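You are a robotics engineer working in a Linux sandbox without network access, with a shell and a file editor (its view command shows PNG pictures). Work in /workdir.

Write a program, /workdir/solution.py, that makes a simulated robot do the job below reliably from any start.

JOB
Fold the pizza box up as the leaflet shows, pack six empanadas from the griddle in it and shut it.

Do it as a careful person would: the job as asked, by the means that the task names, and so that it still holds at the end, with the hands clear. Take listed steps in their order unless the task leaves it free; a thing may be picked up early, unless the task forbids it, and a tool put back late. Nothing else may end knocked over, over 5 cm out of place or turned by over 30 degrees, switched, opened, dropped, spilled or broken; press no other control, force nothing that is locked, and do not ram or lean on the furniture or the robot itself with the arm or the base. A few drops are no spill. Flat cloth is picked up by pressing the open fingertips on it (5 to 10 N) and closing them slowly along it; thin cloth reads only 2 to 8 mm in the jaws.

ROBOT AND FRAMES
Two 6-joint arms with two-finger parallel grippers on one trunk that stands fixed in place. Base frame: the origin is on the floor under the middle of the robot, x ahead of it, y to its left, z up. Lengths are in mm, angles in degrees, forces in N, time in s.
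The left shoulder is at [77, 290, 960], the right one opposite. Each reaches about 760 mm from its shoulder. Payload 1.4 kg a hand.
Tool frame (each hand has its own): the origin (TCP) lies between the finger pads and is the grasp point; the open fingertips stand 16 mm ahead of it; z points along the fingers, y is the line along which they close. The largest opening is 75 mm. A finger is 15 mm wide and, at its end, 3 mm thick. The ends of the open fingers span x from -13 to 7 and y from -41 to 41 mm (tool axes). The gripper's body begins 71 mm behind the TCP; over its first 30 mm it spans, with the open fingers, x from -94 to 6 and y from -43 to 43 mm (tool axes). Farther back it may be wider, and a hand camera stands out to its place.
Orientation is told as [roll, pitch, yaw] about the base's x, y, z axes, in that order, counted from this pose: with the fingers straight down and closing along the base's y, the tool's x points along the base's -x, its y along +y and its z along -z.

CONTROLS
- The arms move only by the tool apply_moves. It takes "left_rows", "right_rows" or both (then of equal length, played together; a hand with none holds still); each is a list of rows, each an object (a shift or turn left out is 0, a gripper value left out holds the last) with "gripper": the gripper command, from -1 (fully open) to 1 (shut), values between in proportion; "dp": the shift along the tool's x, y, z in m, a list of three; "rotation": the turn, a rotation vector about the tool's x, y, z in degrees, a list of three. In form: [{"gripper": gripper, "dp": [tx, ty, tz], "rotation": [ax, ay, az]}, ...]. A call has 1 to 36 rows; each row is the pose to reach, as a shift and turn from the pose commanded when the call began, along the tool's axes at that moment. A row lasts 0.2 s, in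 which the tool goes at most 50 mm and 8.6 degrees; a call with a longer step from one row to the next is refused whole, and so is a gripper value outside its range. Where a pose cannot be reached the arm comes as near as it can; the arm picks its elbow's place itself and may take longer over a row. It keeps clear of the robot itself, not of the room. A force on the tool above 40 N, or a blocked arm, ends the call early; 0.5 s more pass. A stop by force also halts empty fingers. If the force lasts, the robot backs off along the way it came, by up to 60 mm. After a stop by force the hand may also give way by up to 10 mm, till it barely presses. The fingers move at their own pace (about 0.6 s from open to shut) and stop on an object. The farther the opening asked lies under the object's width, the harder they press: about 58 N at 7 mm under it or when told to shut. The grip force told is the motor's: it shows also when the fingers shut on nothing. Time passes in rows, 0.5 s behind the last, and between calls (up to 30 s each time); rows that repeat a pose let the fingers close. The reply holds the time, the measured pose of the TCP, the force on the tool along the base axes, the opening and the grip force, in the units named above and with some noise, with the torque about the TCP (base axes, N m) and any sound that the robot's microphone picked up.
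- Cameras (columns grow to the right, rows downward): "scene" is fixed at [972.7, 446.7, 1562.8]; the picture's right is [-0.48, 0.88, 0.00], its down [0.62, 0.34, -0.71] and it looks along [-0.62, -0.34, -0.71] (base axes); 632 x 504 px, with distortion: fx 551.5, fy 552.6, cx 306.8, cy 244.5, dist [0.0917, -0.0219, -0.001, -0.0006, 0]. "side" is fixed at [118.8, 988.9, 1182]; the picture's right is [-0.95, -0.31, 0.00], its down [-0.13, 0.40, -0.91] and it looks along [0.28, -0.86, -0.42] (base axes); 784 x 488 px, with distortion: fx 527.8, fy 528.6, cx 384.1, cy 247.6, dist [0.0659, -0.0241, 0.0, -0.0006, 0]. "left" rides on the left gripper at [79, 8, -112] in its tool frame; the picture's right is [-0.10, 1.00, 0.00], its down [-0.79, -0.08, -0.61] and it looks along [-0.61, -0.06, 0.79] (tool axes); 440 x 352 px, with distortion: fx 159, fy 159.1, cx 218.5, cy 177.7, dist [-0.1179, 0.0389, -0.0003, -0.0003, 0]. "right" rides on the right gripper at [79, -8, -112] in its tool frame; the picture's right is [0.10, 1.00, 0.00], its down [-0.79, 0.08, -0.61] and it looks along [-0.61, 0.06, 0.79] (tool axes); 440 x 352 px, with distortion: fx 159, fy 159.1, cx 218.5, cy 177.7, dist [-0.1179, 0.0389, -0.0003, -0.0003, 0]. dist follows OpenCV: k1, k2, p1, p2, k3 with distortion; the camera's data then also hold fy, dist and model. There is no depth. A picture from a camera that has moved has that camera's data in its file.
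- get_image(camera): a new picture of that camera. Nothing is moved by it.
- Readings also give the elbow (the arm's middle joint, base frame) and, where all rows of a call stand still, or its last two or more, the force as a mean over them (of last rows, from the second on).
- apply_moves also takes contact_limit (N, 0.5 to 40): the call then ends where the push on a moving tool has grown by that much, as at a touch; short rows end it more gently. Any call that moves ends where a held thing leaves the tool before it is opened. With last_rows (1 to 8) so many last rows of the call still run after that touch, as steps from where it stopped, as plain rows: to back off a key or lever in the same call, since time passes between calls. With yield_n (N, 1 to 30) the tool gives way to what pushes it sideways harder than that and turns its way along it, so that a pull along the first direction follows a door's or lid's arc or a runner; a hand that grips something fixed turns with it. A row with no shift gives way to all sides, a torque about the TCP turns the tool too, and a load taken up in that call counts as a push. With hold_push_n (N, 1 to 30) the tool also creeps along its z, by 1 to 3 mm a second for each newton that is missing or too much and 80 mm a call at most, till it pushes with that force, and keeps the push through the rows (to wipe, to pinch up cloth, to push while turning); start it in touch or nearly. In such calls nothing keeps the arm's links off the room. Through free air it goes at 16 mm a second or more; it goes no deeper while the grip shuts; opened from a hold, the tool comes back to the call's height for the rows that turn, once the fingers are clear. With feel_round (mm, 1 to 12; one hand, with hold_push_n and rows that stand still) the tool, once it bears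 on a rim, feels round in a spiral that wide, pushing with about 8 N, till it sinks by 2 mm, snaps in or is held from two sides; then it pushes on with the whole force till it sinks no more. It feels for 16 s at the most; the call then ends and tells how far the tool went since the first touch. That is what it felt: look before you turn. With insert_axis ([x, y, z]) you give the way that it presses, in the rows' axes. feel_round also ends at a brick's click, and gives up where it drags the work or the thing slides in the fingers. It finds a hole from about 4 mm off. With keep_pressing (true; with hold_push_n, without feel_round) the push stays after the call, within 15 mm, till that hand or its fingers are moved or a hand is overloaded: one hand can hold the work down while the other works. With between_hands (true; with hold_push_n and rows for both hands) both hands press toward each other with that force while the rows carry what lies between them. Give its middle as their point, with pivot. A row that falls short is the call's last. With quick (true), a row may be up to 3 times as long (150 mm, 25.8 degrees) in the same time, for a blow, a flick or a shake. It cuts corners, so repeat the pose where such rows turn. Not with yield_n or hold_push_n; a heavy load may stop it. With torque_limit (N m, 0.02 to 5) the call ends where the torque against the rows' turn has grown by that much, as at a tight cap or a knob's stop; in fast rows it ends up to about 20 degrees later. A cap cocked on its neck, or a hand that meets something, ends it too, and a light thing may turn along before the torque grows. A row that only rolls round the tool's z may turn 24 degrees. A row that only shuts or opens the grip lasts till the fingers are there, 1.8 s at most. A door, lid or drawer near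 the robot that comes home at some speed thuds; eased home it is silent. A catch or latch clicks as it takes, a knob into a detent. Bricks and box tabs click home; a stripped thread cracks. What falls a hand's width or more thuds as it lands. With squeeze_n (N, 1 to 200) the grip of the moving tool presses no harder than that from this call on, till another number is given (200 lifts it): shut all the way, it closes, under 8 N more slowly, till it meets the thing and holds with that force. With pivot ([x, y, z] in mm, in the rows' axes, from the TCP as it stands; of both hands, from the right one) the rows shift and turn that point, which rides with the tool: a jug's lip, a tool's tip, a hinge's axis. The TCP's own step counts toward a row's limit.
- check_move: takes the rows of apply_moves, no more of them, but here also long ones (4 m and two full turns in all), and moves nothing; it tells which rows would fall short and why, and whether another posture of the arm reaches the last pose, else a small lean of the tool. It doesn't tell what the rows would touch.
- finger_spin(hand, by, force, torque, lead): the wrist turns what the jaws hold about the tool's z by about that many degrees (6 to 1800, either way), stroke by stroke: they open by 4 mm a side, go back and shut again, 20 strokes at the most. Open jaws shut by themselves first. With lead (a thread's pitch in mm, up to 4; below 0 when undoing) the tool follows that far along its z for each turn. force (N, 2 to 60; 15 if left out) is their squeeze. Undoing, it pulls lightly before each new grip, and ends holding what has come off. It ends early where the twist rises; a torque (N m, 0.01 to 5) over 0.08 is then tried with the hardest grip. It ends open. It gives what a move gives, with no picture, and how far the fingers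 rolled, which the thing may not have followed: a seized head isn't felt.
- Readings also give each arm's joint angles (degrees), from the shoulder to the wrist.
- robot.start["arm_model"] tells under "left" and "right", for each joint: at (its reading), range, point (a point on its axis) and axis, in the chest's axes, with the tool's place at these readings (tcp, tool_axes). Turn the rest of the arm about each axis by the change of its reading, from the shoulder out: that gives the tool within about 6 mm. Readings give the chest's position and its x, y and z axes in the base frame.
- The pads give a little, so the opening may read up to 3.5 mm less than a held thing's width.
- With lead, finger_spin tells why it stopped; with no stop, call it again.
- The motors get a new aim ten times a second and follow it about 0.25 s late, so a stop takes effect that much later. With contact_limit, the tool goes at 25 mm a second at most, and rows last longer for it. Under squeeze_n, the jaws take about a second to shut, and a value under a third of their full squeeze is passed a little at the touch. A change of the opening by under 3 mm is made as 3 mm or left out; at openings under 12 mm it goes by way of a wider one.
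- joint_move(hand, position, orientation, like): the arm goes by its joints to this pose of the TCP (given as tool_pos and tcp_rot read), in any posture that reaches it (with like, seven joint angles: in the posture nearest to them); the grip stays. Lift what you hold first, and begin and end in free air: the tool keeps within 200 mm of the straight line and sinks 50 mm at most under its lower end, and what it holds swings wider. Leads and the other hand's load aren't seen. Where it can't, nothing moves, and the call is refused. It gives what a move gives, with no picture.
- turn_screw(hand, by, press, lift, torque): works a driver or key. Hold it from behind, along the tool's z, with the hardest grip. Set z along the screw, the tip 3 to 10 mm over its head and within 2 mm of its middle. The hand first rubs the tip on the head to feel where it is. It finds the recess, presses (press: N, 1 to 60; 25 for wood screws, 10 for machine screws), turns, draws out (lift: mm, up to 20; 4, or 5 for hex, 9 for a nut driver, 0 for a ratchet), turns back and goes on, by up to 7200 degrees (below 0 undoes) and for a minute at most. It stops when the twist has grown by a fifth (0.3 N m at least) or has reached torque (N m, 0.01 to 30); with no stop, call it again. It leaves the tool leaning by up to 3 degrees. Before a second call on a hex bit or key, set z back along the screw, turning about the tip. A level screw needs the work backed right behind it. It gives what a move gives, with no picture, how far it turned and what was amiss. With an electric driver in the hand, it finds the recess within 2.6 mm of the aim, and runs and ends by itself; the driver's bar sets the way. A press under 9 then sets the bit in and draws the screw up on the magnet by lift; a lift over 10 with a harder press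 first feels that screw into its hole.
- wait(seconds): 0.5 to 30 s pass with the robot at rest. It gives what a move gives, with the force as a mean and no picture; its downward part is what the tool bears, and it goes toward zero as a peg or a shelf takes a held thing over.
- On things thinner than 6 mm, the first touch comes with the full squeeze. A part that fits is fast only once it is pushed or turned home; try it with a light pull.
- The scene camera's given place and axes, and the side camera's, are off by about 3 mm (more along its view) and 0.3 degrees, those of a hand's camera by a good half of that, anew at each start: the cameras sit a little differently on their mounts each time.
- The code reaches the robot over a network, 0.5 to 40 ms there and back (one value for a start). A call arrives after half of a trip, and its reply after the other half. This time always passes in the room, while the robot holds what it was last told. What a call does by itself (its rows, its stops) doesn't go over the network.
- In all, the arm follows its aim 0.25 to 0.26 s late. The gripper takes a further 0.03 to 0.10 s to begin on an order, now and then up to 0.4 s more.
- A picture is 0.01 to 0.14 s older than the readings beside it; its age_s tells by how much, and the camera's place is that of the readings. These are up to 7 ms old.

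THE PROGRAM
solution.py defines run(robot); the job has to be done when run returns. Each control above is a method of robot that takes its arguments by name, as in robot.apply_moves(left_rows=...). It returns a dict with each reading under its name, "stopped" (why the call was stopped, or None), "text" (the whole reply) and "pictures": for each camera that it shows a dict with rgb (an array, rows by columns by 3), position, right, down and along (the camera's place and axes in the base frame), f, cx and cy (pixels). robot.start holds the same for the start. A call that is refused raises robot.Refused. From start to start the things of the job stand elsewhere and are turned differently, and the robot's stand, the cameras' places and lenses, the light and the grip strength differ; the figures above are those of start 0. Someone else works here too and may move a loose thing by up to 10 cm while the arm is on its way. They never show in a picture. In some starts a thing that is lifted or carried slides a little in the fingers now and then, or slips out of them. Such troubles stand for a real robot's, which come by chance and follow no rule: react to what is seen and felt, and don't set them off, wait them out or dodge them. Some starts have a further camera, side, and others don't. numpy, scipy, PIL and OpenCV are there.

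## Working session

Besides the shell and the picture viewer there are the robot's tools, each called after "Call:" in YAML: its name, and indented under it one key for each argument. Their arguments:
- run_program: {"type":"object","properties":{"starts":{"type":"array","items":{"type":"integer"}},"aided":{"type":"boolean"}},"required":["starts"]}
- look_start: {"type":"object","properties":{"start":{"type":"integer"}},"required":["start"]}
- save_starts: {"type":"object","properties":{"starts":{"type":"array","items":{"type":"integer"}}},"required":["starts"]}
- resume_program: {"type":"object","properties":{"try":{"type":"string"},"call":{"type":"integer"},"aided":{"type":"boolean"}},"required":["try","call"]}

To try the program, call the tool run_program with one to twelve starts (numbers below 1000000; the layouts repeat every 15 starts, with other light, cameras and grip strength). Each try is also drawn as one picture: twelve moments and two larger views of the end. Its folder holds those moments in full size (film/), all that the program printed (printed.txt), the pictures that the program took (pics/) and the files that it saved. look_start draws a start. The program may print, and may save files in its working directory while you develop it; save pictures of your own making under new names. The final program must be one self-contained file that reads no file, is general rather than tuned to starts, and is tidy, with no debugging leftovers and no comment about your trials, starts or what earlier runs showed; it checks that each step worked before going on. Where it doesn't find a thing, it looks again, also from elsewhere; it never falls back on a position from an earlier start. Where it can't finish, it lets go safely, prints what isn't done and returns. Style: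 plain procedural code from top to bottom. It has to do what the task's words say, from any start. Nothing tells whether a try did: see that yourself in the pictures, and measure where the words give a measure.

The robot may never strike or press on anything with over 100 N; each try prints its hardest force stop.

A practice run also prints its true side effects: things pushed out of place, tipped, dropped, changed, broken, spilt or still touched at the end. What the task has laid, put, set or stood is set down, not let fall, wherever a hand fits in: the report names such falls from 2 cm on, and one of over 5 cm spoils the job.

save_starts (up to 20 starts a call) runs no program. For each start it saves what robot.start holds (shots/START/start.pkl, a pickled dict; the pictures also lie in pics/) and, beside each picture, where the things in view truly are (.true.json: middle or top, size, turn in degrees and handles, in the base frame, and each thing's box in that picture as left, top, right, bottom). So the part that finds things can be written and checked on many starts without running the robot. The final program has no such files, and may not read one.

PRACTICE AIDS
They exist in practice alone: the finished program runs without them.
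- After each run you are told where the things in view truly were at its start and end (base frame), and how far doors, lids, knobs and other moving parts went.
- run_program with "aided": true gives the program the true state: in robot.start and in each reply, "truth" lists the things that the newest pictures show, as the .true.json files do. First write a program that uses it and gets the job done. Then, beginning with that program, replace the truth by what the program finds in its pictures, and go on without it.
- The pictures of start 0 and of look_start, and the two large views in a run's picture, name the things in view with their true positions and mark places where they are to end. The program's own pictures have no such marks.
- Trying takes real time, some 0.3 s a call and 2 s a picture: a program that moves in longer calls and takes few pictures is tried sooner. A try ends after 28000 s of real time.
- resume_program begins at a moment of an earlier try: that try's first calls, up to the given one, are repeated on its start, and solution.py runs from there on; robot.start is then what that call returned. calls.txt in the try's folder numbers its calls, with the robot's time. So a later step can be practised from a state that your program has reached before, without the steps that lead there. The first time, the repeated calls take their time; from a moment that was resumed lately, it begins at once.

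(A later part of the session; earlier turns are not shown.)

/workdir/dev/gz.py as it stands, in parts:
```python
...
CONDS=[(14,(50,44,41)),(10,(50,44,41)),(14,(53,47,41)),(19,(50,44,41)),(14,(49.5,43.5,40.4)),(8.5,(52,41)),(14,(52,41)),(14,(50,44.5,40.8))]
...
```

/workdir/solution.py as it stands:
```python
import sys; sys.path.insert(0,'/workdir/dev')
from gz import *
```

Call:
run_program:
  starts: [11,2,5,8]

```text
start 11: the program ran to its end; ended at 1182 s after 1129 calls; force stops 0; side effects: wj empanada3 broken; wj empanada4 broken; wj empanada5 broken; wj empanada6 broken; picture: runs/125_start11/film.png
truly, at the start (base frame, mm): pizza box middle [351.0, 110.0, 741.0], turned 27.0 degrees; empanada middle [409.0, -199.0, 757.0], turned 169.0 degrees; pizza box inside top [351.0, 112.0, 743.0], turned 27.0 degrees; empanada middle [507.0, -228.0, 757.0], turned 158.0 degrees; empanada middle [288.0, -244.0, 757.0], turned 168.0 degrees; empanada middle [386.0, -273.0, 757.0], turned 160.0 degrees; empanada middle [310.0, -169.0, 757.0], turned 161.0 degrees; empanada middle [485.0, -303.0, 757.0], turned 167.0 degrees; griddle middle [398.0, -234.0, 745.0], turned 73.0 degrees; pizza box left side middle [238.0, 52.0, 741.0], turned to 0.0 degrees (shut 90.0, open 0.0); pizza box left front ear middle [297.0, -62.0, 741.0], turned to -0.0 degrees (shut 90.0, open 0.0); pizza box left back ear middle [180.0, 164.0, 741.0], turned to 0.0 degrees (shut 90.0, open 0.0); pizza box front wall middle [410.0, -3.0, 741.0], turned to -0.0 degrees (shut 90.0, open 0.0); pizza box inner wall middle [436.0, -54.0, 741.0], turned to 0.0 degrees (shut 90.0, open 0.0); pizza box wall top middle [423.0, -29.0, 741.0], turned to -0.0 degrees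 (shut 90.0, open 0.0); pizza box back wall middle [293.0, 223.0, 741.0], turned to -0.0 degrees (shut 90.0, open 0.0)
truly, at the end (base frame, mm): pizza box middle [351.0, 110.0, 741.0], turned 27.0 degrees; empanada middle [410.0, -200.0, 757.0], turned 169.0 degrees; pizza box inside top [351.0, 112.0, 743.0], turned 27.0 degrees; empanada middle [510.0, -226.0, 757.0], turned 160.0 degrees; empanada middle [289.0, -244.0, 757.0], turned 168.0 degrees; empanada middle [388.0, -272.0, 757.0], turned 161.0 degrees; empanada middle [310.0, -175.0, 757.0], turned 161.0 degrees; empanada middle [487.0, -304.0, 757.0], turned 166.0 degrees; griddle middle [399.0, -238.0, 745.0], turned 73.0 degrees; pizza box inner wall middle [436.0, -54.0, 741.0], turned to 0.0 degrees (shut 90.0, open 0.0); pizza box wall top middle [423.0, -29.0, 741.0], turned to -0.0 degrees (shut 90.0, open 0.0); pizza box lid flap middle [183.0, 436.0, 741.0], turned to 0.0 degrees (shut 90.0, open 0.0); pizza box right lid wing middle [340.0, 388.0, 741.0], turned to 0.0 degrees (shut 90.0, open 0.0); pizza box lid middle [237.0, 332.0, 741.0], turned to -0.0 degrees (shut 90.0, open 0.0); pizza box front wall middle [410.0, -3.0, 741.0], turned to -0.0 degrees (shut 90.0, open 0.0); pizza box left front ear middle [297.0, -62.0, 741.0], turned to -0.0 degrees (shut 90.0, open 0.0)
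truly, parts that move: pizza box left side turns from 90 (shut) to 0 (open) degrees: 0 at the start, 0 to 0 on the way, 0 at the end; pizza box left front ear turns from 90 (shut) to 0 (open) degrees: -0 at the start, -0 to -0 on the way, -0 at the end; pizza box left back ear turns from 90 (shut) to 0 (open) degrees: 0 at the start, 0 to 0 on the way, 0 at the end; pizza box front wall turns from 90 (shut) to 0 (open) degrees: -0 at the start, -0 to -0 on the way, -0 at the end; pizza box inner wall turns from 90 (shut) to 0 (open) degrees: 0 at the start, 0 to 0 on the way, 0 at the end; pizza box wall top turns from 90 (shut) to 0 (open) degrees: -0 at the start, -0 to -0 on the way, -0 at the end; pizza box back wall turns from 90 (shut) to 0 (open) degrees: -0 at the start, -0 to -0 on the way, -0 at the end; pizza box right side turns from 90 (shut) to 0 (open) degrees: 0 at the start, 0 to 0 on the way, 0 at the end

start 2: the program ran to its end; ended at 1117 s after 1119 calls; force stops 0; side effects: wj empanada1 broken; wj empanada3 broken; wj empanada4 broken; wj empanada5 broken; picture: runs/125_start2/film.png
truly, at the start (base frame, mm): pizza box middle [396.0, 88.0, 741.0], turned 26.0 degrees; empanada middle [447.0, -205.0, 757.0], turned 10.0 degrees; pizza box inside top [395.0, 90.0, 743.0], turned 26.0 degrees; empanada middle [454.0, -283.0, 757.0], turned 3.0 degrees; empanada middle [242.0, -224.0, 757.0], turned 9.0 degrees; empanada middle [345.0, -214.0, 757.0], turned 2.0 degrees; empanada middle [351.0, -292.0, 757.0], turned 11.0 degrees; empanada middle [249.0, -301.0, 757.0], turned 0.0 degrees; pizza box left side middle [282.0, 31.0, 741.0], turned to 0.0 degrees (shut 90.0, open 0.0); griddle middle [348.0, -255.0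, 745.0], turned -85.0 degrees; pizza box left front ear middle [339.0, -83.0, 741.0], turned to -0.0 degrees (shut 90.0, open 0.0); pizza box left back ear middle [226.0, 145.0, 741.0], turned to 0.0 degrees (shut 90.0, open 0.0); pizza box front wall middle [453.0, -26.0, 741.0], turned to -0.0 degrees (shut 90.0, open 0.0); pizza box wall top middle [465.0, -52.0, 741.0], turned to -0.0 degrees (shut 90.0, open 0.0); pizza box back wall middle [339.0, 202.0, 741.0], turned to -0.0 degrees (shut 90.0, open 0.0); pizza box inner wall middle [478.0, -77.0, 741.0], turned to 0.0 degrees (shut 90.0, open 0.0)
truly, at the end (base frame, mm): pizza box middle [396.0, 88.0, 741.0], turned 26.0 degrees; empanada middle [447.0, -202.0, 757.0], turned 12.0 degrees; pizza box inside top [395.0, 90.0, 743.0], turned 26.0 degrees; empanada middle [454.0, -283.0, 757.0], turned 3.0 degrees; empanada middle [242.0, -221.0, 757.0], turned 9.0 degrees; empanada middle [345.0, -214.0, 757.0], turned 2.0 degrees; empanada middle [351.0, -289.0, 757.0], turned 11.0 degrees; empanada middle [250.0, -299.0, 757.0], turned 1.0 degrees; griddle middle [348.0, -253.0, 745.0], turned -85.0 degrees; pizza box inner wall middle [478.0, -77.0, 741.0], turned to 0.0 degrees (shut 90.0, open 0.0); pizza box lid flap middle [232.0, 417.0, 741.0], turned to 0.0 degrees (shut 90.0, open 0.0); pizza box left front ear middle [339.0, -83.0, 741.0], turned to -0.0 degrees (shut 90.0, open 0.0); pizza box wall top middle [465.0, -52.0, 741.0], turned to -0.0 degrees (shut 90.0, open 0.0); pizza box lid middle [285.0, 311.0, 741.0], turned to 0.0 degrees (shut 90.0, open 0.0); pizza box right lid wing middle [388.0, 367.0, 741.0], turned to 0.0 degrees (shut 90.0, open 0.0); pizza box front wall middle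 [453.0, -26.0, 741.0], turned to -0.0 degrees (shut 90.0, open 0.0)
truly, parts that move: pizza box left side turns from 90 (shut) to 0 (open) degrees: 0 at the start, 0 to 0 on the way, 0 at the end; pizza box left front ear turns from 90 (shut) to 0 (open) degrees: -0 at the start, -0 to -0 on the way, -0 at the end; pizza box left back ear turns from 90 (shut) to 0 (open) degrees: 0 at the start, 0 to 0 on the way, 0 at the end; pizza box front wall turns from 90 (shut) to 0 (open) degrees: -0 at the start, -0 to -0 on the way, -0 at the end; pizza box wall top turns from 90 (shut) to 0 (open) degrees: -0 at the start, -0 to -0 on the way, -0 at the end; pizza box back wall turns from 90 (shut) to 0 (open) degrees: -0 at the start, -0 to -0 on the way, -0 at the end; pizza box inner wall turns from 90 (shut) to 0 (open) degrees: 0 at the start, 0 to 0 on the way, 0 at the end; pizza box right side turns from 90 (shut) to 0 (open) degrees: 0 at the start, 0 to 0 on the way, 0 at the end

start 5: the program ran to its end; ended at 583 s after 558 calls; force stops 0; side effects: wj empanada1 broken; wj empanada2 broken; wj empanada3 broken; wj empanada4 broken; wj empanada5 broken; wj empanada6 broken; picture: runs/125_start5/film.png
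truly, at the start (base frame, mm): pizza box middle [398.0, 165.0, 741.0], turned -4.0 degrees; empanada middle [352.0, -120.0, 757.0], turned 154.0 degrees; pizza box inside top [398.0, 167.0, 743.0], turned -4.0 degrees; empanada middle [507.0, -276.0, 757.0], turned 160.0 degrees; empanada middle [446.0, -163.0, 757.0], turned 162.0 degrees; empanada middle [539.0, -205.0, 757.0], turned 151.0 degrees; empanada middle [413.0, -234.0, 757.0], turned 153.0 degrees; empanada middle [320.0, -191.0, 757.0], turned 161.0 degrees; pizza box left front ear middle [261.0, 48.0, 741.0], turned to -0.0 degrees (shut 90.0, open 0.0); pizza box front wall middle [388.0, 38.0, 741.0], turned to -0.0 degrees (shut 90.0, open 0.0); pizza box left side middle [271.0, 175.0, 741.0], turned to 0.0 degrees (shut 90.0, open 0.0); pizza box wall top middle [385.0, 9.0, 741.0], turned to -0.0 degrees (shut 90.0, open 0.0); pizza box inner wall middle [383.0, -19.0, 741.0], turned to -0.0 degrees (shut 90.0, open 0.0); griddle middle [430.0, -197.0, 745.0], turned 66.0 degrees; pizza box right front ear middle [514.0, 28.0, 741.0], turned to -0.0 degrees (shut 90.0, open 0.0); pizza box left back ear middle [281.0, 301.0, 741.0], turned to 0.0 degrees (shut 90.0, open 0.0)
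truly, at the end (base frame, mm): pizza box middle [398.0, 165.0, 741.0], turned -4.0 degrees; empanada middle [351.0, -125.0, 757.0], turned 153.0 degrees; pizza box inside top [398.0, 167.0, 743.0], turned -4.0 degrees; empanada middle [507.0, -278.0, 757.0], turned 160.0 degrees; empanada middle [446.0, -164.0, 757.0], turned 161.0 degrees; empanada middle [542.0, -205.0, 757.0], turned 150.0 degrees; empanada middle [414.0, -235.0, 757.0], turned 152.0 degrees; empanada middle [319.0, -194.0, 757.0], turned 160.0 degrees; griddle middle [430.0, -199.0, 745.0], turned 65.0 degrees; pizza box left lid wing middle [300.0, 426.0, 741.0], turned to 0.0 degrees (shut 90.0, open 0.0); pizza box right front ear middle [514.0, 28.0, 741.0], turned to -0.0 degrees (shut 90.0, open 0.0); pizza box inner wall middle [383.0, -19.0, 741.0], turned to -0.0 degrees (shut 90.0, open 0.0); pizza box left back ear middle [281.0, 301.0, 741.0], turned to 0.0 degrees (shut 90.0, open 0.0); pizza box lid middle [417.0, 413.0, 741.0], turned to 0.0 degrees (shut 90.0, open 0.0); pizza box wall top middle [385.0, 9.0, 741.0], turned to -0.0 degrees (shut 90.0, open 0.0); pizza box lid flap middle [426.0, 531.0, 741.0], turned to 0.0 degrees (shut 90.0, open 0.0)
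truly, parts that move: pizza box left front ear turns from 90 (shut) to 0 (open) degrees: -0 at the start, -0 to -0 on the way, -0 at the end; pizza box front wall turns from 90 (shut) to 0 (open) degrees: -0 at the start, -0 to -0 on the way, -0 at the end; pizza box left side turns from 90 (shut) to 0 (open) degrees: 0 at the start, 0 to 0 on the way, 0 at the end; pizza box wall top turns from 90 (shut) to 0 (open) degrees: -0 at the start, -0 to -0 on the way, -0 at the end; pizza box inner wall turns from 90 (shut) to 0 (open) degrees: -0 at the start, -0 to -0 on the way, -0 at the end; pizza box right front ear turns from 90 (shut) to 0 (open) degrees: -0 at the start, -0 to -0 on the way, -0 at the end; pizza box left back ear turns from 90 (shut) to 0 (open) degrees: 0 at the start, 0 to 0 on the way, 0 at the end; pizza box right side turns from 90 (shut) to 0 (open) degrees: 0 at the start, 0 to 0 on the way, 0 at the end

start 8: the program ran to its end; ended at 1216 s after 1200 calls; force stops 0; side effects: wj empanada1 broken; wj empanada2 broken; wj empanada3 broken; wj empanada4 broken; wj empanada5 broken; picture: runs/125_start8/film.png
truly, at the start (base frame, mm): pizza box middle [334.0, 128.0, 741.0], turned 19.0 degrees; empanada middle [449.0, -220.0, 757.0], turned 8.0 degrees; pizza box inside top [334.0, 129.0, 743.0], turned 19.0 degrees; empanada middle [550.0, -139.0, 757.0], turned 7.0 degrees; empanada middle [552.0, -217.0, 757.0], turned 0.0 degrees; empanada middle [344.0, -145.0, 757.0], turned 6.0 degrees; empanada middle [447.0, -142.0, 757.0], turned -1.0 degrees; empanada middle [346.0, -223.0, 757.0], turned -3.0 degrees; pizza box front wall middle [375.0, 7.0, 741.0], turned to -0.0 degrees (shut 90.0, open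 0.0); pizza box left side middle [214.0, 87.0, 741.0], turned to 0.0 degrees (shut 90.0, open 0.0); pizza box wall top middle [384.0, -20.0, 741.0], turned to -0.0 degrees (shut 90.0, open 0.0); pizza box left front ear middle [255.0, -34.0, 741.0], turned to -0.0 degrees (shut 90.0, open 0.0); pizza box inner wall middle [393.0, -47.0, 741.0], turned to 0.0 degrees (shut 90.0, open 0.0); pizza box right side middle [455.0, 168.0, 741.0], turned to 0.0 degrees (shut 90.0, open 0.0); pizza box right front ear middle [495.0, 48.0, 741.0], turned to -0.0 degrees (shut 90.0, open 0.0); pizza box back wall middle [293.0, 248.0, 741.0], turned to -0.0 degrees (shut 90.0, open 0.0)
truly, at the end (base frame, mm): pizza box middle [334.0, 128.0, 741.0], turned 19.0 degrees; empanada middle [451.0, -223.0, 757.0], turned 8.0 degrees; pizza box inside top [334.0, 129.0, 743.0], turned 19.0 degrees; empanada middle [552.0, -138.0, 757.0], turned 7.0 degrees; empanada middle [555.0, -214.0, 757.0], turned 0.0 degrees; empanada middle [346.0, -150.0, 757.0], turned 5.0 degrees; empanada middle [450.0, -145.0, 757.0], turned -1.0 degrees; empanada middle [350.0, -227.0, 757.0], turned -5.0 degrees; griddle middle [450.0, -188.0, 745.0], turned -89.0 degrees; pizza box lid flap middle [217.0, 475.0, 741.0], turned to 0.0 degrees (shut 90.0, open 0.0); pizza box lid middle [254.0, 364.0, 741.0], turned to -0.0 degrees (shut 90.0, open 0.0); pizza box right lid wing middle [364.0, 405.0, 741.0], turned to 0.0 degrees (shut 90.0, open 0.0); pizza box inner wall middle [393.0, -47.0, 741.0], turned to 0.0 degrees (shut 90.0, open 0.0); pizza box left lid wing middle [142.0, 330.0, 741.0], turned to 0.0 degrees (shut 90.0, open 0.0); pizza box wall top middle [384.0, -20.0, 741.0], turned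 to -0.0 degrees (shut 90.0, open 0.0); pizza box right front ear middle [495.0, 48.0, 741.0], turned to -0.0 degrees (shut 90.0, open 0.0)
truly, parts that move: pizza box front wall turns from 90 (shut) to 0 (open) degrees: -0 at the start, -0 to -0 on the way, -0 at the end; pizza box left side turns from 90 (shut) to 0 (open) degrees: 0 at the start, 0 to 0 on the way, 0 at the end; pizza box wall top turns from 90 (shut) to 0 (open) degrees: -0 at the start, -0 to -0 on the way, -0 at the end; pizza box left front ear turns from 90 (shut) to 0 (open) degrees: -0 at the start, -0 to -0 on the way, -0 at the end; pizza box inner wall turns from 90 (shut) to 0 (open) degrees: 0 at the start, 0 to 0 on the way, 0 at the end; pizza box right side turns from 90 (shut) to 0 (open) degrees: 0 at the start, 0 to 0 on the way, 0 at the end; pizza box right front ear turns from 90 (shut) to 0 (open) degrees: -0 at the start, -0 to -0 on the way, -0 at the end; pizza box back wall turns from 90 (shut) to 0 (open) degrees: -0 at the start, -0 to -0 on the way, -0 at the end
```

```bash
cd /workdir; cat > dev/gs2.py <<'EOF'
import glob,re,sys,collections,numpy as np
R=collections.defaultdict(list)
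for run in sys.argv[1:]:
  for f in sorted(glob.glob('/workdir/runs/%s*/log.txt'%run)):
    for l in open(f):
        m=re.match(r'RES (\S+) (\S+) (\S+) (\S+) > (\S+)/(\S+) > (\S+)/(\S+) T(\S+) ?(STOP)?',l)
        if m: R[m[2],m[3]].append([float(x) for x in m.groups()[3:9]]+[bool(m[10]),int(f.split('start')[1].split('/')[0])])
for k,v in sorted(R.items()):
    v=np.array(v); bad=(v[:,3]<41.6)&(v[:,4]<.9)|(v[:,3]<38.5); g=v[~bad]
    print(*k,'n',len(v),'dents',bad.sum(),'end %.1f+-%.1f F %.1f+-%.1f st %d'%(g[:,3].mean(),g[:,3].std(),g[:,4].mean(),g[:,4].std(),v[:,6].sum()),'T',str(dict(sorted(collections.Counter(v[:,5].round(1).tolist()).items()))).replace(' ',''))
    if bad.any(): print('      ',*['%.1f>%.1f/%.1f>%.1f/%.1f T%.1f s%d #%d;'%(*x[:6],x[7],x[7]) for x in v[bad]][:4])
EOF
python3 dev/gs2.py 125 | sed 's/ #[0-9]*;/;/g' | cut -c1-230
```

```text
s10 50_44_41 n 72 dents 4 end 40.6+-0.4 F 3.5+-1.1 st 13 T {0.7:10,0.8:10,0.9:10,1.0:5,1.2:20,1.3:13,1.4:2,1.5:1,1.9:1}
       44.0>40.0/0.1>40.0/0.0 T1.3 s11; 44.0>40.9/0.1>40.9/0.2 T0.9 s2; 44.0>40.6/0.0>40.6/0.1 T1.4 s5; 42.8>41.2/0.0>41.2/0.0 T1.9 s8;
s14 49.5_43.5_40.4 n 167 dents 1 end 40.2+-0.5 F 4.4+-1.6 st 81 T {0.7:21,0.8:20,0.9:21,1.0:37,1.1:6,1.2:27,1.3:28,1.4:2,1.5:5}
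       43.4>40.2/0.1>40.2/0.1 T1.5 s5;
s14 50_44.5_40.8 n 43 dents 4 end 40.3+-0.5 F 4.3+-1.4 st 19 T {0.7:8,0.8:7,0.9:13,1.0:2,1.1:2,1.2:7,1.3:3,1.5:1}
       43.8>40.2/0.1>40.2/0.1 T1.5 s11; 43.7>40.9/0.0>40.9/0.0 T1.0 s2; 43.7>41.3/0.3>41.3/0.1 T0.8 s5; 43.7>33.6/13.8>40.9/0.1 T0.8 s8;
s14 50_44_41 n 48 dents 4 end 40.7+-0.6 F 3.6+-1.4 st 17 T {0.7:5,0.8:7,0.9:5,1.0:7,1.2:19,1.3:4,1.5:1}
       44.0>40.8/0.1>40.8/0.1 T1.3 s11; 44.0>40.6/0.0>40.6/0.1 T1.5 s2; 43.8>40.6/0.1>40.6/0.0 T1.3 s5; 46.5>41.2/0.1>41.2/0.1 T0.8 s8;
s14 52_41 n 181 dents 1 end 40.7+-0.4 F 3.4+-0.8 st 9 T {1.1:88,1.2:38,1.3:17,1.4:7,1.5:5,1.6:3,1.7:6,1.8:3,1.9:11,2.0:2,2.4:1}
       52.3>40.6/0.0>40.6/0.0 T1.9 s5;
s14 53_47_41 n 140 dents 2 end 40.7+-0.6 F 3.4+-1.4 st 24 T {0.7:26,0.8:17,0.9:43,1.0:17,1.1:14,1.2:16,1.3:1,1.5:3,1.6:3}
       47.0>40.6/0.1>40.6/0.2 T1.0 s5; 46.8>41.4/0.1>41.4/0.1 T1.5 s8;
s19 50_44_41 n 40 dents 3 end 40.4+-0.6 F 3.9+-1.3 st 20 T {0.7:2,0.8:4,0.9:12,1.0:3,1.1:2,1.2:9,1.3:6,1.4:2}
       44.0>41.4/0.1>41.4/0.1 T1.1 s11; 44.0>40.6/0.1>40.9/0.1 T1.0 s2; 44.2>41.4/0.0>41.4/0.0 T1.3 s8;
s8.5 52_41 n 175 dents 0 end 40.3+-0.4 F 4.1+-1.0 st 2 T {1.1:88,1.2:37,1.3:9,1.4:6,1.5:20,1.6:13,1.9:2}
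```

```bash
cd /workdir; for r in 080 081 082 084; do echo "## $r"; cut -c1-330 runs/${r}_start6/log.txt | grep -v "^{" | head -14; grep -E "for k,|g\(" runs/${r}_start6/solution.py | cut -c1-210 | head -8; done
```

```text
## 080
0 48.0>42.2/1.4 48.2>41.8/0.0 47.7>41.8/0.2 47.7>41.8/0.0 47.7>41.8/0.0 47.7>41.8/0.1 47.7>41.8/0.0 47.7>41.8/0.1 47.7>41.8/0.0 47.7>41.8/0.1 47.7>41.8/0.1 47.7>41.8/0.0
[([565.0, -131.0, 757.0], [83.0, 43.0, 27.0], 4.0, 0)]
1 59.8>42.0/0.3 60.1>42.2/0.7 60.3>41.8/0.1 59.8>41.8/0.1 59.8>41.8/0.2 59.8>41.8/0.0 59.8>41.8/0.1 59.8>41.8/0.1 59.8>41.8/0.0 59.8>41.8/0.0 59.8>41.8/0.1 59.8>41.8/0.2
[([564.0, -206.0, 757.0], [83.0, 43.0, 27.0], -3.0, 0)]
2 48.0>41.8/0.0 48.0>41.8/0.2 48.0>41.8/0.1 47.7>41.8/0.0 47.7>41.8/0.0 47.7>41.8/0.1 47.7>41.8/0.1 47.7>41.8/0.4 47.7>41.8/0.1 47.7>41.8/0.0 47.7>41.8/0.1 47.7>41.8/0.1
[]
3 46.6>40.7/0.2 47.7>41.8/0.3 47.7>40.7/0.1 47.7>40.7/0.0 47.7>41.8/0.0 48.0>42.0/0.2 48.0>42.0/0.6 48.0>42.0/0.0 48.2>42.2/0.1 48.2>42.2/0.0 48.2>42.2/0.1 48.2>42.2/0.9
[([454.0, -206.0, 757.0], [83.0, 43.0, 27.0], 20.0, 0)]
   (left the tool, row 2)
4 48.2>42.5/0.9 48.4>40.9/2.9 47.7>39.8/5.6 47.7>38.1/0.0 48.0>36.1/0.0 48.0>33.0/4.7
[([359.0, -122.0, 757.0], [83.0, 43.0, 27.0], 4.0, 0)]
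5 45.1>42.0/1.4 45.1>42.2/1.4 45.3>41.8/0.0 44.9>41.8/0.0 44.9>41.8/0.0 44.9>41.8/0.0 44.9>41.8/0.1 44.9>41.8/0.0 44.9>41.8/0.1 44.9>41.8/0.0 44.9>41.8/0.0 44.9>41.8/0.1
[([358.0, -201.0, 757.0], [83.0, 43.0, 27.0], -7.0, 0)]
        for k,(x,y,a) in enumerate(((565,-129,4),(563,-207,-3),(462,-127,-4),(460,-205,5),(359,-125,3),(358,-203,-6))):
            plog(k,*F); plog([(e['centre'],e['size'],e['yaw'],e['tilt']) for e in empanadas() if np.hypot(e['centre'][0]-x,e['centre'][1]-y)<30])
## 081
0 42.2/0.8 41.8/0.0 41.8/0.1 41.8/0.0 41.8/0.0 41.8/0.1 41.8/0.1 41.8/0.0 41.8/0.0 41.8/0.0 41.8/0.0 41.8/0.2
1 43.8/0.1 43.8/0.6 43.8/0.1 43.8/0.2 43.8/0.0 43.8/0.2 43.8/0.0 43.8/0.0 43.8/0.0 43.8/0.5 42.0/1.0 42.2/0.9
2 |41.1/0.0 41.1/0.0 z20 41.4/0.6 |41.1/0.1 41.4/0.1 z20 41.4/0.3 |41.4/0.0 41.4/0.1 z21 40.7/0.4 |40.7/0.0 40.7/0.3 z20 40.9/1.1 |40.7/0.1 40.7/0.0 z19 40.9/1.0 |40.9/0.0 40.9/0.0 z17 40.9/0.2 |40.9/0.0 40.9/0.0 z16
3 |40.0/0.0 40.0/0.1 z20 40.3/1.4 |40.0/0.1 40.0/0.1 z21 40.3/0.2 |40.3/0.0 40.3/0.2 z20 39.8/0.2 |39.8/0.0 39.8/0.0 z14 39.8/0.5 |39.8/0.0 39.8/0.1 z14 39.8/0.0 |39.8/0.1 39.8/0.1 z13 39.8/0.2 |39.8/0.1 39.8/0.0 z13
4 38.9/9.5 38.9/9.9 38.9/9.7 38.9/9.9 38.9/9.8 38.9/10.1 38.9/9.8 38.9/9.6 38.9/10.1 38.9/9.7 38.9/9.6 38.9/10.0
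5 41.4/2.4 39.8/5.5 41.1/2.2 41.4/0.0 41.4/0.0 41.4/0.1 41.4/0.1 41.4/0.0 41.4/0.0 41.4/0.1 41.4/0.1 41.4/0.0
        for k,(x,y,a) in enumerate(((565,-129,4),(563,-207,-3),(462,-127,-4),(460,-205,5),(359,-125,3),(358,-203,-6))):
            if not [e for e in empanadas() if np.hypot(e['centre'][0]-x,e['centre'][1]-y)<6]: plog(k,'moved'); continue
            plog(k,*F)
## 082
200 40.5 40.9/0.1(0.9)>40.9/0.0 40.9/0.1(0.9)>40.9/0.1 40.9/0.0(0.9)>40.9/0.1
200 20 20.0/0.0(1.1)>20.0/0.0 20.0/0.1(1.1)>20.0/0.0 20.0/0.1(1.1)>20.0/0.1
200 0 0.0/41.1(1.2)>0.0/41.0 0.0/44.4(1.2)>0.0/44.5 0.0/40.9(1.2)>0.0/41.1
7 40.5 41.8/0.0(1.8)>41.8/0.1 41.8/0.0(2.0)>41.8/0.0 41.8/0.0(1.7)>41.8/0.0
7 20 19.8/0.1(3.1)>19.8/0.0 20.9/0.0(3.1)>20.9/0.1 19.8/0.0(3.1)>19.8/0.0
7 0 0.0/43.6(4.1)>0.0/44.6 0.7/0.0(4.4)>0.7/0.1 0.0/13.7(4.4)>0.0/13.4
4 40.5 40.7/0.0(1.8)>40.7/0.1 40.7/0.1(1.8)>40.7/0.1 41.6/0.1(2.0)>41.6/0.1
4 20 19.6/0.1(3.1)>19.6/0.0 19.6/0.1(3.1)>19.6/0.0 20.7/0.0(3.1)>20.7/0.1
4 0 0.0/20.0(4.3)>0.0/20.5 0.0/0.1(4.1)>0.0/0.1 0.0/44.2(4.1)>0.0/44.3
2 40.5 41.4/0.1(1.8)>41.4/0.1 41.4/0.0(1.7)>41.4/0.0 39.4/0.1(1.8)>39.4/0.1
2 20 20.5/0.0(3.2)>20.5/0.0 18.5/0.0(3.1)>18.5/0.1 19.6/0.0(3.1)>19.6/0.1
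2 0 0.0/19.5(4.3)>0.0/20.3 0.0/0.1(4.3)>0.0/0.0 0.0/2.4(4.3)>0.0/1.9
1 40.5 40.9/0.1(1.7)>40.9/0.1 38.9/0.1(1.8)>38.9/0.1 40.9/0.0(1.7)>40.9/0.0
1 20 18.0/0.2(3.2)>17.8/0.0 20.5/0.1(3.2)>20.5/0.0 20.5/0.0(3.4)>20.5/0.0
    def g(w,n=1,**k):
            for i in range(3): g(60,squeeze_n=sq); F.append(g(to)+w8(1))
            plog(sq,to,*F)
    for k,(x,y,a) in enumerate(((565,-129,4),(563,-207,-3),(462,-127,-4),(460,-205,5),(359,-125,3),(358,-203,-6))):
        if not [e for e in empanadas() if np.hypot(e['centre'][0]-x,e['centre'][1]-y)<6]: plog(k,'moved'); continue
        for i in range(10): g(60,squeeze_n=sq); F.append(g(to)+w8(1.5))
        plog(k,sq,to,*F)
## 084
['stopped', 'text', 'taken', 'truth', 'pictures']
0 0 5.20:0.4/0.1 6.20:0.4/0.0 7.30:0.4/0.0 8.30:0.4/0.1 9.30:0.4/0.1
0.0001 0 5.40:0.0/12.3 6.40:0.0/12.1 7.40:0.0/12.5 8.50:0.0/12.6 9.50:0.0/12.4
0.001 0 1.00:61.6/0.1 2.00:46.6/0.1 3.00:31.7/0.1 4.10:16.7/0.1 5.10:0.0/17.9
0.003 0 0.80:66.0/0.0 1.80:49.7/0.0 2.80:33.0/0.0 3.90:18.0/0.1 4.90:0.0/0.0
-0.003 1 1.30:58.7/0.1 3.30:27.5/0.1 4.30:10.8/0.1 5.40:0.0/17.7 6.40:0.0/17.9
0.003 2 1.60:52.8/0.0 4.60:5.7/0.0 5.60:0.0/13.4 6.70:0.0/13.2 7.70:0.0/12.9
2 1.30:59.0/0.1 2.20:44.0/0.0 3.00:31.9/0.0 3.70:0.0/44.2 4.70:0.0/44.8
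7 1.50:53.9/0.1 2.30:42.0/0.0 3.10:29.9/0.1 3.80:0.0/44.2 4.90:0.0/43.8
8 1.30:57.0/0.0 2.10:45.1/0.0 2.80:33.0/0.0 3.60:0.0/44.2 4.60:0.0/43.8
12 0.80:62.9/0.1 1.50:51.3/0.1 2.30:42.0/0.0 3.00:0.0/45.1 4.00:0.0/44.7
200 49.5>49.9 49.0>49.9 48.5>49.9 48.0>47.1 47.5>47.1 47.0>47.1 46.0>47.1 45.0>44.0 44.0>44.0 43.0>44.0 41.0>40.9 39.0>38.1 37.0>38.1 38.0>38.1 39.0>38.1 41.0>40.9
2 49.5>49.9 49.0>49.1 48.5>49.1 48.0>48.0 47.5>48.0 47.0>47.1 46.0>46.2 45.0>45.1 44.0>45.1 43.0>42.0 41.0>41.1 39.0>38.1 37.0>37.2 38.0>37.2 39.0>37.2 41.0>41.1
    def g(w,n=1,e=0,**k):
    plog(list(robot.get_image(camera='right').keys()))
        g(75,squeeze_n=2); t=S['r']['clock']; F=[f(g(0,1,e),t)]; time.sleep(sl)
        plog(e,sl,*F)
        g(75,squeeze_n=sq); t=S['r']['clock']; F=[f(g(0,1,3e-3),t)]
        F.append(f(g(None,1,-3e-3),t)); F.append(f(g(None,1,3e-3),t)); F.append(f(g(None,1,-3e-3,squeeze_n=200),t)); F.append(f(robot.wait(seconds=.5),t)); plog(sq,*F)
        g(50,squeeze_n=sq); w=50; t=S['r']['clock']; F=[]
        for d in(.5,.5,.5,.5,.5,.5,1,1,1,1,2,2,2,-1,-1,-2): w-=d; F.append('%.1f>%.1f'%(w,g(w)[h+'_gripper_width']))
```

```bash
cd /workdir; tail -19 runs/081_start6/solution.py | cut -c1-200; tail -12 runs/080_start6/solution.py | cut -c1-200; tail -8 runs/082_start6/log.txt | cut -c1-260; cut -c1-300 runs/085_start6/log.txt | head -12; tail -9 runs/085_start6/solution.py | cut -c1-200
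```

```text
        mv('left',([350,300,200],ori(0),75))
        for k,(x,y,a) in enumerate(((565,-129,4),(563,-207,-3),(462,-127,-4),(460,-205,5),(359,-125,3),(358,-203,-6))):
            R=ori(a,0,-30); P=np.array([x+4,y,(12,8,10,10,12,12.)[k]]); F=[]
            mv(h,(P+[0,0,50],R,60),squeeze_n=200); snap(h); wait(.5)
            if not [e for e in empanadas() if np.hypot(e['centre'][0]-x,e['centre'][1]-y)<6]: plog(k,'moved'); continue
            if k not in(2,3): mv(h,(P,R,60),step=15)
            for i in range(12):
                if k==0: mv(h,*[(P,R,48)]*3); mv(h,*[(P,R,42)]*3)
                if k==1: mv(h,*[(P,R,50)]*3); mv(h,*[(P,R,44 if i<10 else 42)]*3)
                if k in(2,3):
                    w=(41,40)[k-2]; mv(h,*[(P,R,50)]*2*(i>0),(P+[0,0,30],R,50)); mv(h,*[(P+[0,0,30],R,w)]*2); F.append('|'+rd()); mv(h,(P+[0,0,8],R,w),step=5); F.append(rd()); mv(h,(P,R,w),step=4); F.
                    if i>5: break
                if k==4: mv(h,*[(P,R,60)]*2,squeeze_n=4); mv(h,(P,R,0,0,1))
                if k==5: mv(h,*[(P,R,45.2)]*2,*[(P,R,41.2)]*3)
                F.append(rd())
            plog(k,*F)
            mv(h,*[(P,R,60)]*2,(P+[0,0,50],R,60))
    except Far: pass
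    save()
            R=ori(a,0,-30); P=np.array([x+4,y,8.]); F=[]
            mv(h,(P+[0,0,50],R,60),squeeze_n=200); mv(h,(P,R,60),step=15)
            seq=([42]*3,[42]*3,[47,46,45,44,43,42,42],[42]*3,[42]*3,[42]*3)[k]
            if k==3: mv(h,(P,R,60),squeeze_n=3)
            for i in range(12 if k!=4 else 6):
                mv(h,*[(P,R,(48,60,48,48,48,45.2)[k])]*3); o=S['r'][h+'_gripper_width']
                mv(h,*[(P,R,w-(k==4)*i*1.5) for w in seq]); F.append('%.1f>'%o+rd())
            snap(h); wait(.5)
            plog(k,*F); plog([(e['centre'],e['size'],e['yaw'],e['tilt']) for e in empanadas() if np.hypot(e['centre'][0]-x,e['centre'][1]-y)<30])
            mv(h,*[(P,R,60)]*2,(P+[0,0,50],R,60)); snap(h)
    except Far: pass
    save()
1 20 18.0/0.2(3.2)>17.8/0.0 20.5/0.1(3.2)>20.5/0.0 20.5/0.0(3.4)>20.5/0.0
1 0 0.0/44.2(4.1)>0.0/44.4 0.0/7.2(4.3)>0.0/6.8 0.0/4.8(4.3)>0.0/5.1
0 4 0 39.8/5.0(2.6)>39.8/4.9 40.3/4.0(2.0)>40.3/4.4 40.3/4.4(2.0)>40.3/4.4 40.3/4.2(2.0)>40.3/4.1 40.5/3.8(2.0)>40.5/3.8 40.5/4.2(1.9)>40.5/3.9 40.5/3.9(1.9)>40.5/4.0 40.5/4.0(1.9)>40.5/3.6 40.9/2.8(1.9)>40.9/2.7 38.9/8.9(1.9)>34.1/13.1
1 4 40.5 39.2/9.7(2.1)>39.2/9.3 40.7/12.3(1.7)>38.9/9.8 40.5/10.6(1.8)>38.9/9.5 40.5/10.9(1.8)>38.9/9.7 40.3/10.3(1.8)>38.9/9.7 40.3/4.4(1.8)>40.3/4.2 39.6/6.0(2.0)>39.6/5.8 40.0/4.6(1.8)>40.3/4.4 39.6/6.2(2.0)>39.6/6.0 40.9/2.2(1.9)>38.9/10.4
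2 1 40.5 42.0/0.7(2.0)>42.0/1.3 41.4/1.8(1.7)>41.4/1.7 41.8/1.5(1.7)>41.8/1.4 41.8/1.2(1.7)>41.8/1.2 41.4/1.9(1.7)>41.4/2.0 42.5/0.9(1.7)>42.5/0.4 40.7/0.1(2.7)>40.7/0.1 40.7/0.1(1.7)>40.7/0.1 40.7/0.1(1.7)>40.7/0.1 38.7/0.0(1.9)>38.7/0.1
3 7 40.5 39.2/4.8(1.8)>39.2/5.0 40.0/3.6(1.8)>40.0/4.1 39.6/5.3(1.8)>39.6/5.7 39.4/6.5(2.0)>39.4/6.8 40.3/4.2(1.9)>40.3/4.1 39.8/5.6(1.9)>39.8/5.6 39.6/6.2(2.2)>39.6/6.8 40.5/3.0(1.9)>40.9/0.2 40.9/0.1(1.7)>40.9/0.0 42.0/0.1(1.8)>42.0/0.1
4 1 0 41.4/1.9(2.0)>41.4/2.1 41.6/1.4(1.9)>41.6/1.1 41.8/1.0(1.8)>41.8/1.2 41.1/1.9(1.9)>41.1/1.7 42.2/0.7(1.9)>42.2/0.6 39.6/6.0(1.9)>36.1/14.6 39.2/1.0(2.1)>39.2/0.7 39.4/0.8(2.2)>39.4/0.9 38.7/2.0(2.1)>38.7/2.0 38.3/3.1(2.2)>38.3/3.6
5 2 39.5 41.6/1.6(1.9)>41.6/1.8 40.9/2.6(1.9)>40.9/2.6 41.4/1.9(1.9)>41.4/2.0 41.6/1.7(1.9)>41.6/1.5 41.1/2.2(1.9)>41.1/2.6 41.4/2.3(2.0)>41.4/2.1 40.3/3.8(2.2)>40.3/4.0 40.3/4.5(1.8)>40.3/4.9 41.6/1.4(2.0)>41.6/2.0 41.8/1.2(2.0)>41.8/1.3
0 0 10.2 ('', 0.034) ('', 0.049) 35.2 5.5
0 1 16.6 ('', 0.053) ('', 0.022) 36.3 2.7
0 2 23.2 ('', 0.026) ('', 0.028) 36.3 2.6
0 3 29.6 ('', 0.032) ('', 0.024) 36.3 3.0
1 0 42.7 ('', 0.024) ('', 0.039) 39.2 4.5
1 1 49.3 ('', 0.053) ('', 0.035) 39.6 4.1
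1 2 55.9 ('', 0.039) ('', 0.021) 40.9 1.4
1 3 62.3 ('', 0.035) ('', 0.037) 39.6 3.6
2 0 76.9 ('', 0.026) ('', 0.032) 40.9 2.7
2 1 83.3 ('', 0.045) ('', 0.041) 40.0 4.7
2 2 89.7 ('', 0.025) ('', 0.027) 40.3 4.6
2 3 96.2 ('', 0.031) ('', 0.023) 40.3 4.2
        mv(h,(P+[0,0,50],R,60),squeeze_n=200); mv(h,(P,R,60),step=15)
        C=[]
        for w in(54,50,46): C.append((g(w)[h+'_gripper_width'],pic()[2]))
        for i in range(4):
            g(75,squeeze_n=sq); t=S['r']['clock']; r=g(0,1,1e-3*(-1)**i); time.sleep(max(0,t+2.0-r['clock'])); Q=[]
            for j in range(22): Q.append(pic()); time.sleep(.05)
            r=S['r']=robot.wait(seconds=1); plog(k,i,t,Q[0][:2],Q[-1][:2],r[h+'_gripper_width'],r[h+'_grasp_force']); D.append((k,t,C,Q,r[h+'_gripper_width'],r[h+'_grasp_force'],pic()[2]))
        mv(h,*[(P,R,60)]*2,(P+[0,0,50],R,60),squeeze_n=200)
    pickle.dump(D,open('D.pkl','wb'))
```

```bash
cd /workdir; cat > solution.py <<'EOF'
import sys; sys.path.insert(0,'/workdir/dev')
from gz import *
CONDS[:]=[(200,(46.5,43.4,41.4)),(200,(46.1,43,41)),(200,(45.7,42.6,40.6)),(200,(52,43,41)),(200,(45.3,42.2,40.2)),(200,(52,43.5,41.5))]
EOF
sed -i 's/g(56,sq); move(\x27right\x27,\*\[at(P+d,ori(heading+dh,0,pitch),56)\]\*2); g(46,sq)/g(56,sq); move(\x27right\x27,*[at(P+d,ori(heading+dh,0,pitch),56)]*2)/' dev/gz.py; grep -n "g(56" dev/gz.py
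```

```text
12:            g(56,sq); move('right',*[at(P+d,ori(heading+dh,0,pitch),56)]*2)
```

Call:
run_program:
  starts: [11,5,8]

```text
start 11: the program ran to its end; ended at 1506 s after 1496 calls; force stops 0; side effects: wj empanada3 broken; wj empanada5 broken; wj empanada6 broken; picture: runs/126_start11/film.png
truly, at the start (base frame, mm): pizza box middle [351.0, 110.0, 741.0], turned 27.0 degrees; empanada middle [409.0, -199.0, 757.0], turned 169.0 degrees; pizza box inside top [351.0, 112.0, 743.0], turned 27.0 degrees; empanada middle [507.0, -228.0, 757.0], turned 158.0 degrees; empanada middle [288.0, -244.0, 757.0], turned 168.0 degrees; empanada middle [386.0, -273.0, 757.0], turned 160.0 degrees; empanada middle [310.0, -169.0, 757.0], turned 161.0 degrees; empanada middle [485.0, -303.0, 757.0], turned 167.0 degrees; griddle middle [398.0, -234.0, 745.0], turned 73.0 degrees; pizza box left side middle [238.0, 52.0, 741.0], turned to 0.0 degrees (shut 90.0, open 0.0); pizza box left front ear middle [297.0, -62.0, 741.0], turned to -0.0 degrees (shut 90.0, open 0.0); pizza box left back ear middle [180.0, 164.0, 741.0], turned to 0.0 degrees (shut 90.0, open 0.0); pizza box front wall middle [410.0, -3.0, 741.0], turned to -0.0 degrees (shut 90.0, open 0.0); pizza box inner wall middle [436.0, -54.0, 741.0], turned to 0.0 degrees (shut 90.0, open 0.0); pizza box wall top middle [423.0, -29.0, 741.0], turned to -0.0 degrees (shut 90.0, open 0.0); pizza box back wall middle [293.0, 223.0, 741.0], turned to -0.0 degrees (shut 90.0, open 0.0)
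truly, at the end (base frame, mm): pizza box middle [351.0, 110.0, 741.0], turned 27.0 degrees; empanada middle [410.0, -196.0, 757.0], turned 168.0 degrees; pizza box inside top [351.0, 112.0, 743.0], turned 27.0 degrees; empanada middle [507.0, -230.0, 757.0], turned 161.0 degrees; empanada middle [288.0, -247.0, 757.0], turned 168.0 degrees; empanada middle [387.0, -275.0, 757.0], turned 160.0 degrees; empanada middle [308.0, -171.0, 757.0], turned 163.0 degrees; empanada middle [487.0, -297.0, 757.0], turned 168.0 degrees; griddle middle [399.0, -234.0, 745.0], turned 73.0 degrees; pizza box inner wall middle [436.0, -54.0, 741.0], turned to 0.0 degrees (shut 90.0, open 0.0); pizza box wall top middle [423.0, -29.0, 741.0], turned to -0.0 degrees (shut 90.0, open 0.0); pizza box lid flap middle [183.0, 436.0, 741.0], turned to 0.0 degrees (shut 90.0, open 0.0); pizza box right lid wing middle [340.0, 388.0, 741.0], turned to 0.0 degrees (shut 90.0, open 0.0); pizza box lid middle [237.0, 332.0, 741.0], turned to -0.0 degrees (shut 90.0, open 0.0); pizza box front wall middle [410.0, -3.0, 741.0], turned to -0.0 degrees (shut 90.0, open 0.0); pizza box left front ear middle [297.0, -62.0, 741.0], turned to -0.0 degrees (shut 90.0, open 0.0)
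truly, parts that move: pizza box left side turns from 90 (shut) to 0 (open) degrees: 0 at the start, 0 to 0 on the way, 0 at the end; pizza box left front ear turns from 90 (shut) to 0 (open) degrees: -0 at the start, -0 to -0 on the way, -0 at the end; pizza box left back ear turns from 90 (shut) to 0 (open) degrees: 0 at the start, 0 to 0 on the way, 0 at the end; pizza box front wall turns from 90 (shut) to 0 (open) degrees: -0 at the start, -0 to -0 on the way, -0 at the end; pizza box inner wall turns from 90 (shut) to 0 (open) degrees: 0 at the start, 0 to 0 on the way, 0 at the end; pizza box wall top turns from 90 (shut) to 0 (open) degrees: -0 at the start, -0 to -0 on the way, -0 at the end; pizza box back wall turns from 90 (shut) to 0 (open) degrees: -0 at the start, -0 to -0 on the way, -0 at the end; pizza box right side turns from 90 (shut) to 0 (open) degrees: 0 at the start, 0 to 0 on the way, 0 at the end

start 5: the program ran to its end; ended at 903 s after 904 calls; force stops 0; side effects: wj empanada1 broken; wj empanada4 broken; wj empanada5 broken; wj empanada6 broken; picture: runs/126_start5/film.png
truly, at the start (base frame, mm): pizza box middle [398.0, 165.0, 741.0], turned -4.0 degrees; empanada middle [352.0, -120.0, 757.0], turned 154.0 degrees; pizza box inside top [398.0, 167.0, 743.0], turned -4.0 degrees; empanada middle [507.0, -276.0, 757.0], turned 160.0 degrees; empanada middle [446.0, -163.0, 757.0], turned 162.0 degrees; empanada middle [539.0, -205.0, 757.0], turned 151.0 degrees; empanada middle [413.0, -234.0, 757.0], turned 153.0 degrees; empanada middle [320.0, -191.0, 757.0], turned 161.0 degrees; pizza box left front ear middle [261.0, 48.0, 741.0], turned to -0.0 degrees (shut 90.0, open 0.0); pizza box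 front wall middle [388.0, 38.0, 741.0], turned to -0.0 degrees (shut 90.0, open 0.0); pizza box left side middle [271.0, 175.0, 741.0], turned to 0.0 degrees (shut 90.0, open 0.0); pizza box wall top middle [385.0, 9.0, 741.0], turned to -0.0 degrees (shut 90.0, open 0.0); pizza box inner wall middle [383.0, -19.0, 741.0], turned to -0.0 degrees (shut 90.0, open 0.0); griddle middle [430.0, -197.0, 745.0], turned 66.0 degrees; pizza box right front ear middle [514.0, 28.0, 741.0], turned to -0.0 degrees (shut 90.0, open 0.0); pizza box left back ear middle [281.0, 301.0, 741.0], turned to 0.0 degrees (shut 90.0, open 0.0)
truly, at the end (base frame, mm): pizza box middle [398.0, 165.0, 741.0], turned -4.0 degrees; empanada middle [353.0, -120.0, 757.0], turned 153.0 degrees; pizza box inside top [398.0, 167.0, 743.0], turned -4.0 degrees; empanada middle [508.0, -277.0, 757.0], turned 160.0 degrees; empanada middle [447.0, -162.0, 757.0], turned 161.0 degrees; empanada middle [541.0, -204.0, 757.0], turned 151.0 degrees; empanada middle [416.0, -233.0, 757.0], turned 152.0 degrees; empanada middle [320.0, -193.0, 757.0], turned 160.0 degrees; griddle middle [431.0, -198.0, 745.0], turned 65.0 degrees; pizza box left lid wing middle [300.0, 426.0, 741.0], turned to 0.0 degrees (shut 90.0, open 0.0); pizza box right front ear middle [514.0, 28.0, 741.0], turned to -0.0 degrees (shut 90.0, open 0.0); pizza box inner wall middle [383.0, -19.0, 741.0], turned to -0.0 degrees (shut 90.0, open 0.0); pizza box left back ear middle [281.0, 301.0, 741.0], turned to 0.0 degrees (shut 90.0, open 0.0); pizza box lid middle [417.0, 413.0, 741.0], turned to 0.0 degrees (shut 90.0, open 0.0); pizza box wall top middle [385.0, 9.0, 741.0], turned to -0.0 degrees (shut 90.0, open 0.0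); pizza box lid flap middle [426.0, 531.0, 741.0], turned to 0.0 degrees (shut 90.0, open 0.0)
truly, parts that move: pizza box left front ear turns from 90 (shut) to 0 (open) degrees: -0 at the start, -0 to -0 on the way, -0 at the end; pizza box front wall turns from 90 (shut) to 0 (open) degrees: -0 at the start, -0 to -0 on the way, -0 at the end; pizza box left side turns from 90 (shut) to 0 (open) degrees: 0 at the start, 0 to 0 on the way, 0 at the end; pizza box wall top turns from 90 (shut) to 0 (open) degrees: -0 at the start, -0 to -0 on the way, -0 at the end; pizza box inner wall turns from 90 (shut) to 0 (open) degrees: -0 at the start, -0 to -0 on the way, -0 at the end; pizza box right front ear turns from 90 (shut) to 0 (open) degrees: -0 at the start, -0 to -0 on the way, -0 at the end; pizza box left back ear turns from 90 (shut) to 0 (open) degrees: 0 at the start, 0 to 0 on the way, 0 at the end; pizza box right side turns from 90 (shut) to 0 (open) degrees: 0 at the start, 0 to 0 on the way, 0 at the end

start 8: the program ran to its end; ended at 1666 s after 1680 calls; force stops 0; side effects: wj empanada1 broken; wj empanada2 broken; picture: runs/126_start8/film.png
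truly, at the start (base frame, mm): pizza box middle [334.0, 128.0, 741.0], turned 19.0 degrees; empanada middle [449.0, -220.0, 757.0], turned 8.0 degrees; pizza box inside top [334.0, 129.0, 743.0], turned 19.0 degrees; empanada middle [550.0, -139.0, 757.0], turned 7.0 degrees; empanada middle [552.0, -217.0, 757.0], turned 0.0 degrees; empanada middle [344.0, -145.0, 757.0], turned 6.0 degrees; empanada middle [447.0, -142.0, 757.0], turned -1.0 degrees; empanada middle [346.0, -223.0, 757.0], turned -3.0 degrees; pizza box front wall middle [375.0, 7.0, 741.0], turned to -0.0 degrees (shut 90.0, open 0.0); pizza box left side middle [214.0, 87.0, 741.0], turned to 0.0 degrees (shut 90.0, open 0.0); pizza box wall top middle [384.0, -20.0, 741.0], turned to -0.0 degrees (shut 90.0, open 0.0); pizza box left front ear middle [255.0, -34.0, 741.0], turned to -0.0 degrees (shut 90.0, open 0.0); pizza box inner wall middle [393.0, -47.0, 741.0], turned to 0.0 degrees (shut 90.0, open 0.0); pizza box right side middle [455.0, 168.0, 741.0], turned to 0.0 degrees (shut 90.0, open 0.0); pizza box right front ear middle [495.0, 48.0, 741.0], turned to -0.0 degrees (shut 90.0, open 0.0); pizza box back wall middle [293.0, 248.0, 741.0], turned to -0.0 degrees (shut 90.0, open 0.0)
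truly, at the end (base frame, mm): pizza box middle [334.0, 128.0, 741.0], turned 19.0 degrees; empanada middle [450.0, -223.0, 757.0], turned 7.0 degrees; pizza box inside top [334.0, 129.0, 743.0], turned 19.0 degrees; empanada middle [552.0, -138.0, 757.0], turned 6.0 degrees; empanada middle [555.0, -220.0, 757.0], turned -1.0 degrees; empanada middle [346.0, -148.0, 757.0], turned 7.0 degrees; empanada middle [450.0, -145.0, 757.0], turned -1.0 degrees; empanada middle [348.0, -225.0, 757.0], turned -3.0 degrees; griddle middle [450.0, -187.0, 745.0], turned -89.0 degrees; pizza box lid flap middle [217.0, 475.0, 741.0], turned to 0.0 degrees (shut 90.0, open 0.0); pizza box lid middle [254.0, 364.0, 741.0], turned to -0.0 degrees (shut 90.0, open 0.0); pizza box right lid wing middle [364.0, 405.0, 741.0], turned to 0.0 degrees (shut 90.0, open 0.0); pizza box inner wall middle [393.0, -47.0, 741.0], turned to 0.0 degrees (shut 90.0, open 0.0); pizza box wall top middle [384.0, -20.0, 741.0], turned to -0.0 degrees (shut 90.0, open 0.0); pizza box left lid wing middle [142.0, 330.0, 741.0], turned to 0.0 degrees (shut 90.0, open 0.0); pizza box right front ear middle [495.0, 48.0, 741.0], turned to -0.0 degrees (shut 90.0, open 0.0)
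truly, parts that move: pizza box front wall turns from 90 (shut) to 0 (open) degrees: -0 at the start, -0 to -0 on the way, -0 at the end; pizza box left side turns from 90 (shut) to 0 (open) degrees: 0 at the start, 0 to 0 on the way, 0 at the end; pizza box wall top turns from 90 (shut) to 0 (open) degrees: -0 at the start, -0 to -0 on the way, -0 at the end; pizza box left front ear turns from 90 (shut) to 0 (open) degrees: -0 at the start, -0 to -0 on the way, -0 at the end; pizza box inner wall turns from 90 (shut) to 0 (open) degrees: 0 at the start, 0 to 0 on the way, 0 at the end; pizza box right side turns from 90 (shut) to 0 (open) degrees: 0 at the start, 0 to 0 on the way, 0 at the end; pizza box right front ear turns from 90 (shut) to 0 (open) degrees: -0 at the start, -0 to -0 on the way, -0 at the end; pizza box back wall turns from 90 (shut) to 0 (open) degrees: -0 at the start, -0 to -0 on the way, -0 at the end
```

```bash
cd /workdir; python3 dev/gs2.py 126 | sed 's/ #[0-9]*;/;/g' | cut -c1-230
```

```text
s200 45.3_42.2_40.2 n 38 dents 3 end 40.0+-0.4 F 4.9+-1.1 st 13 T {0.7:5,0.8:6,0.9:13,1.0:9,1.1:1,1.2:3,1.3:1}
       42.4>39.4/0.1>39.4/0.0 T1.3 s11; 42.2>39.4/0.7>39.4/0.5 T1.2 s5; 36.1>39.2/0.3>39.2/0.7 T1.2 s8;
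s200 45.7_42.6_40.6 n 179 dents 1 end 40.3+-0.4 F 3.8+-1.2 st 86 T {0.7:13,0.8:23,0.9:89,1.0:43,1.1:3,1.2:5,1.3:2,1.4:1}
       42.7>40.3/0.2>40.3/0.2 T1.3 s5;
s200 46.1_43_41 n 156 dents 1 end 40.6+-0.2 F 3.2+-0.8 st 1 T {0.7:41,0.8:16,0.9:13,1.0:1,1.2:59,1.3:26}
       43.2>40.2/0.1>40.2/0.1 T1.3 s11;
s200 46.5_43.4_41.4 n 237 dents 0 end 41.7+-1.0 F 1.7+-1.1 st 4 T {0.7:77,0.8:45,0.9:5,1.0:2,1.2:71,1.3:37}
s200 52_43.5_41.5 n 120 dents 2 end 41.5+-0.9 F 1.9+-1.0 st 0 T {0.7:30,0.8:30,1.2:29,1.3:31}
       43.5>40.6/0.0>40.6/0.1 T1.3 s5; 44.0>40.9/0.0>40.9/0.1 T1.2 s8;
s200 52_43_41 n 130 dents 2 end 40.8+-0.3 F 3.1+-0.8 st 1 T {0.7:31,0.8:10,0.9:17,1.0:4,1.2:47,1.3:20,1.4:1}
       42.4>40.8/0.1>40.8/0.1 T1.4 s11; 42.6>39.0/8.4>35.0/18.9 T0.9 s5;
```

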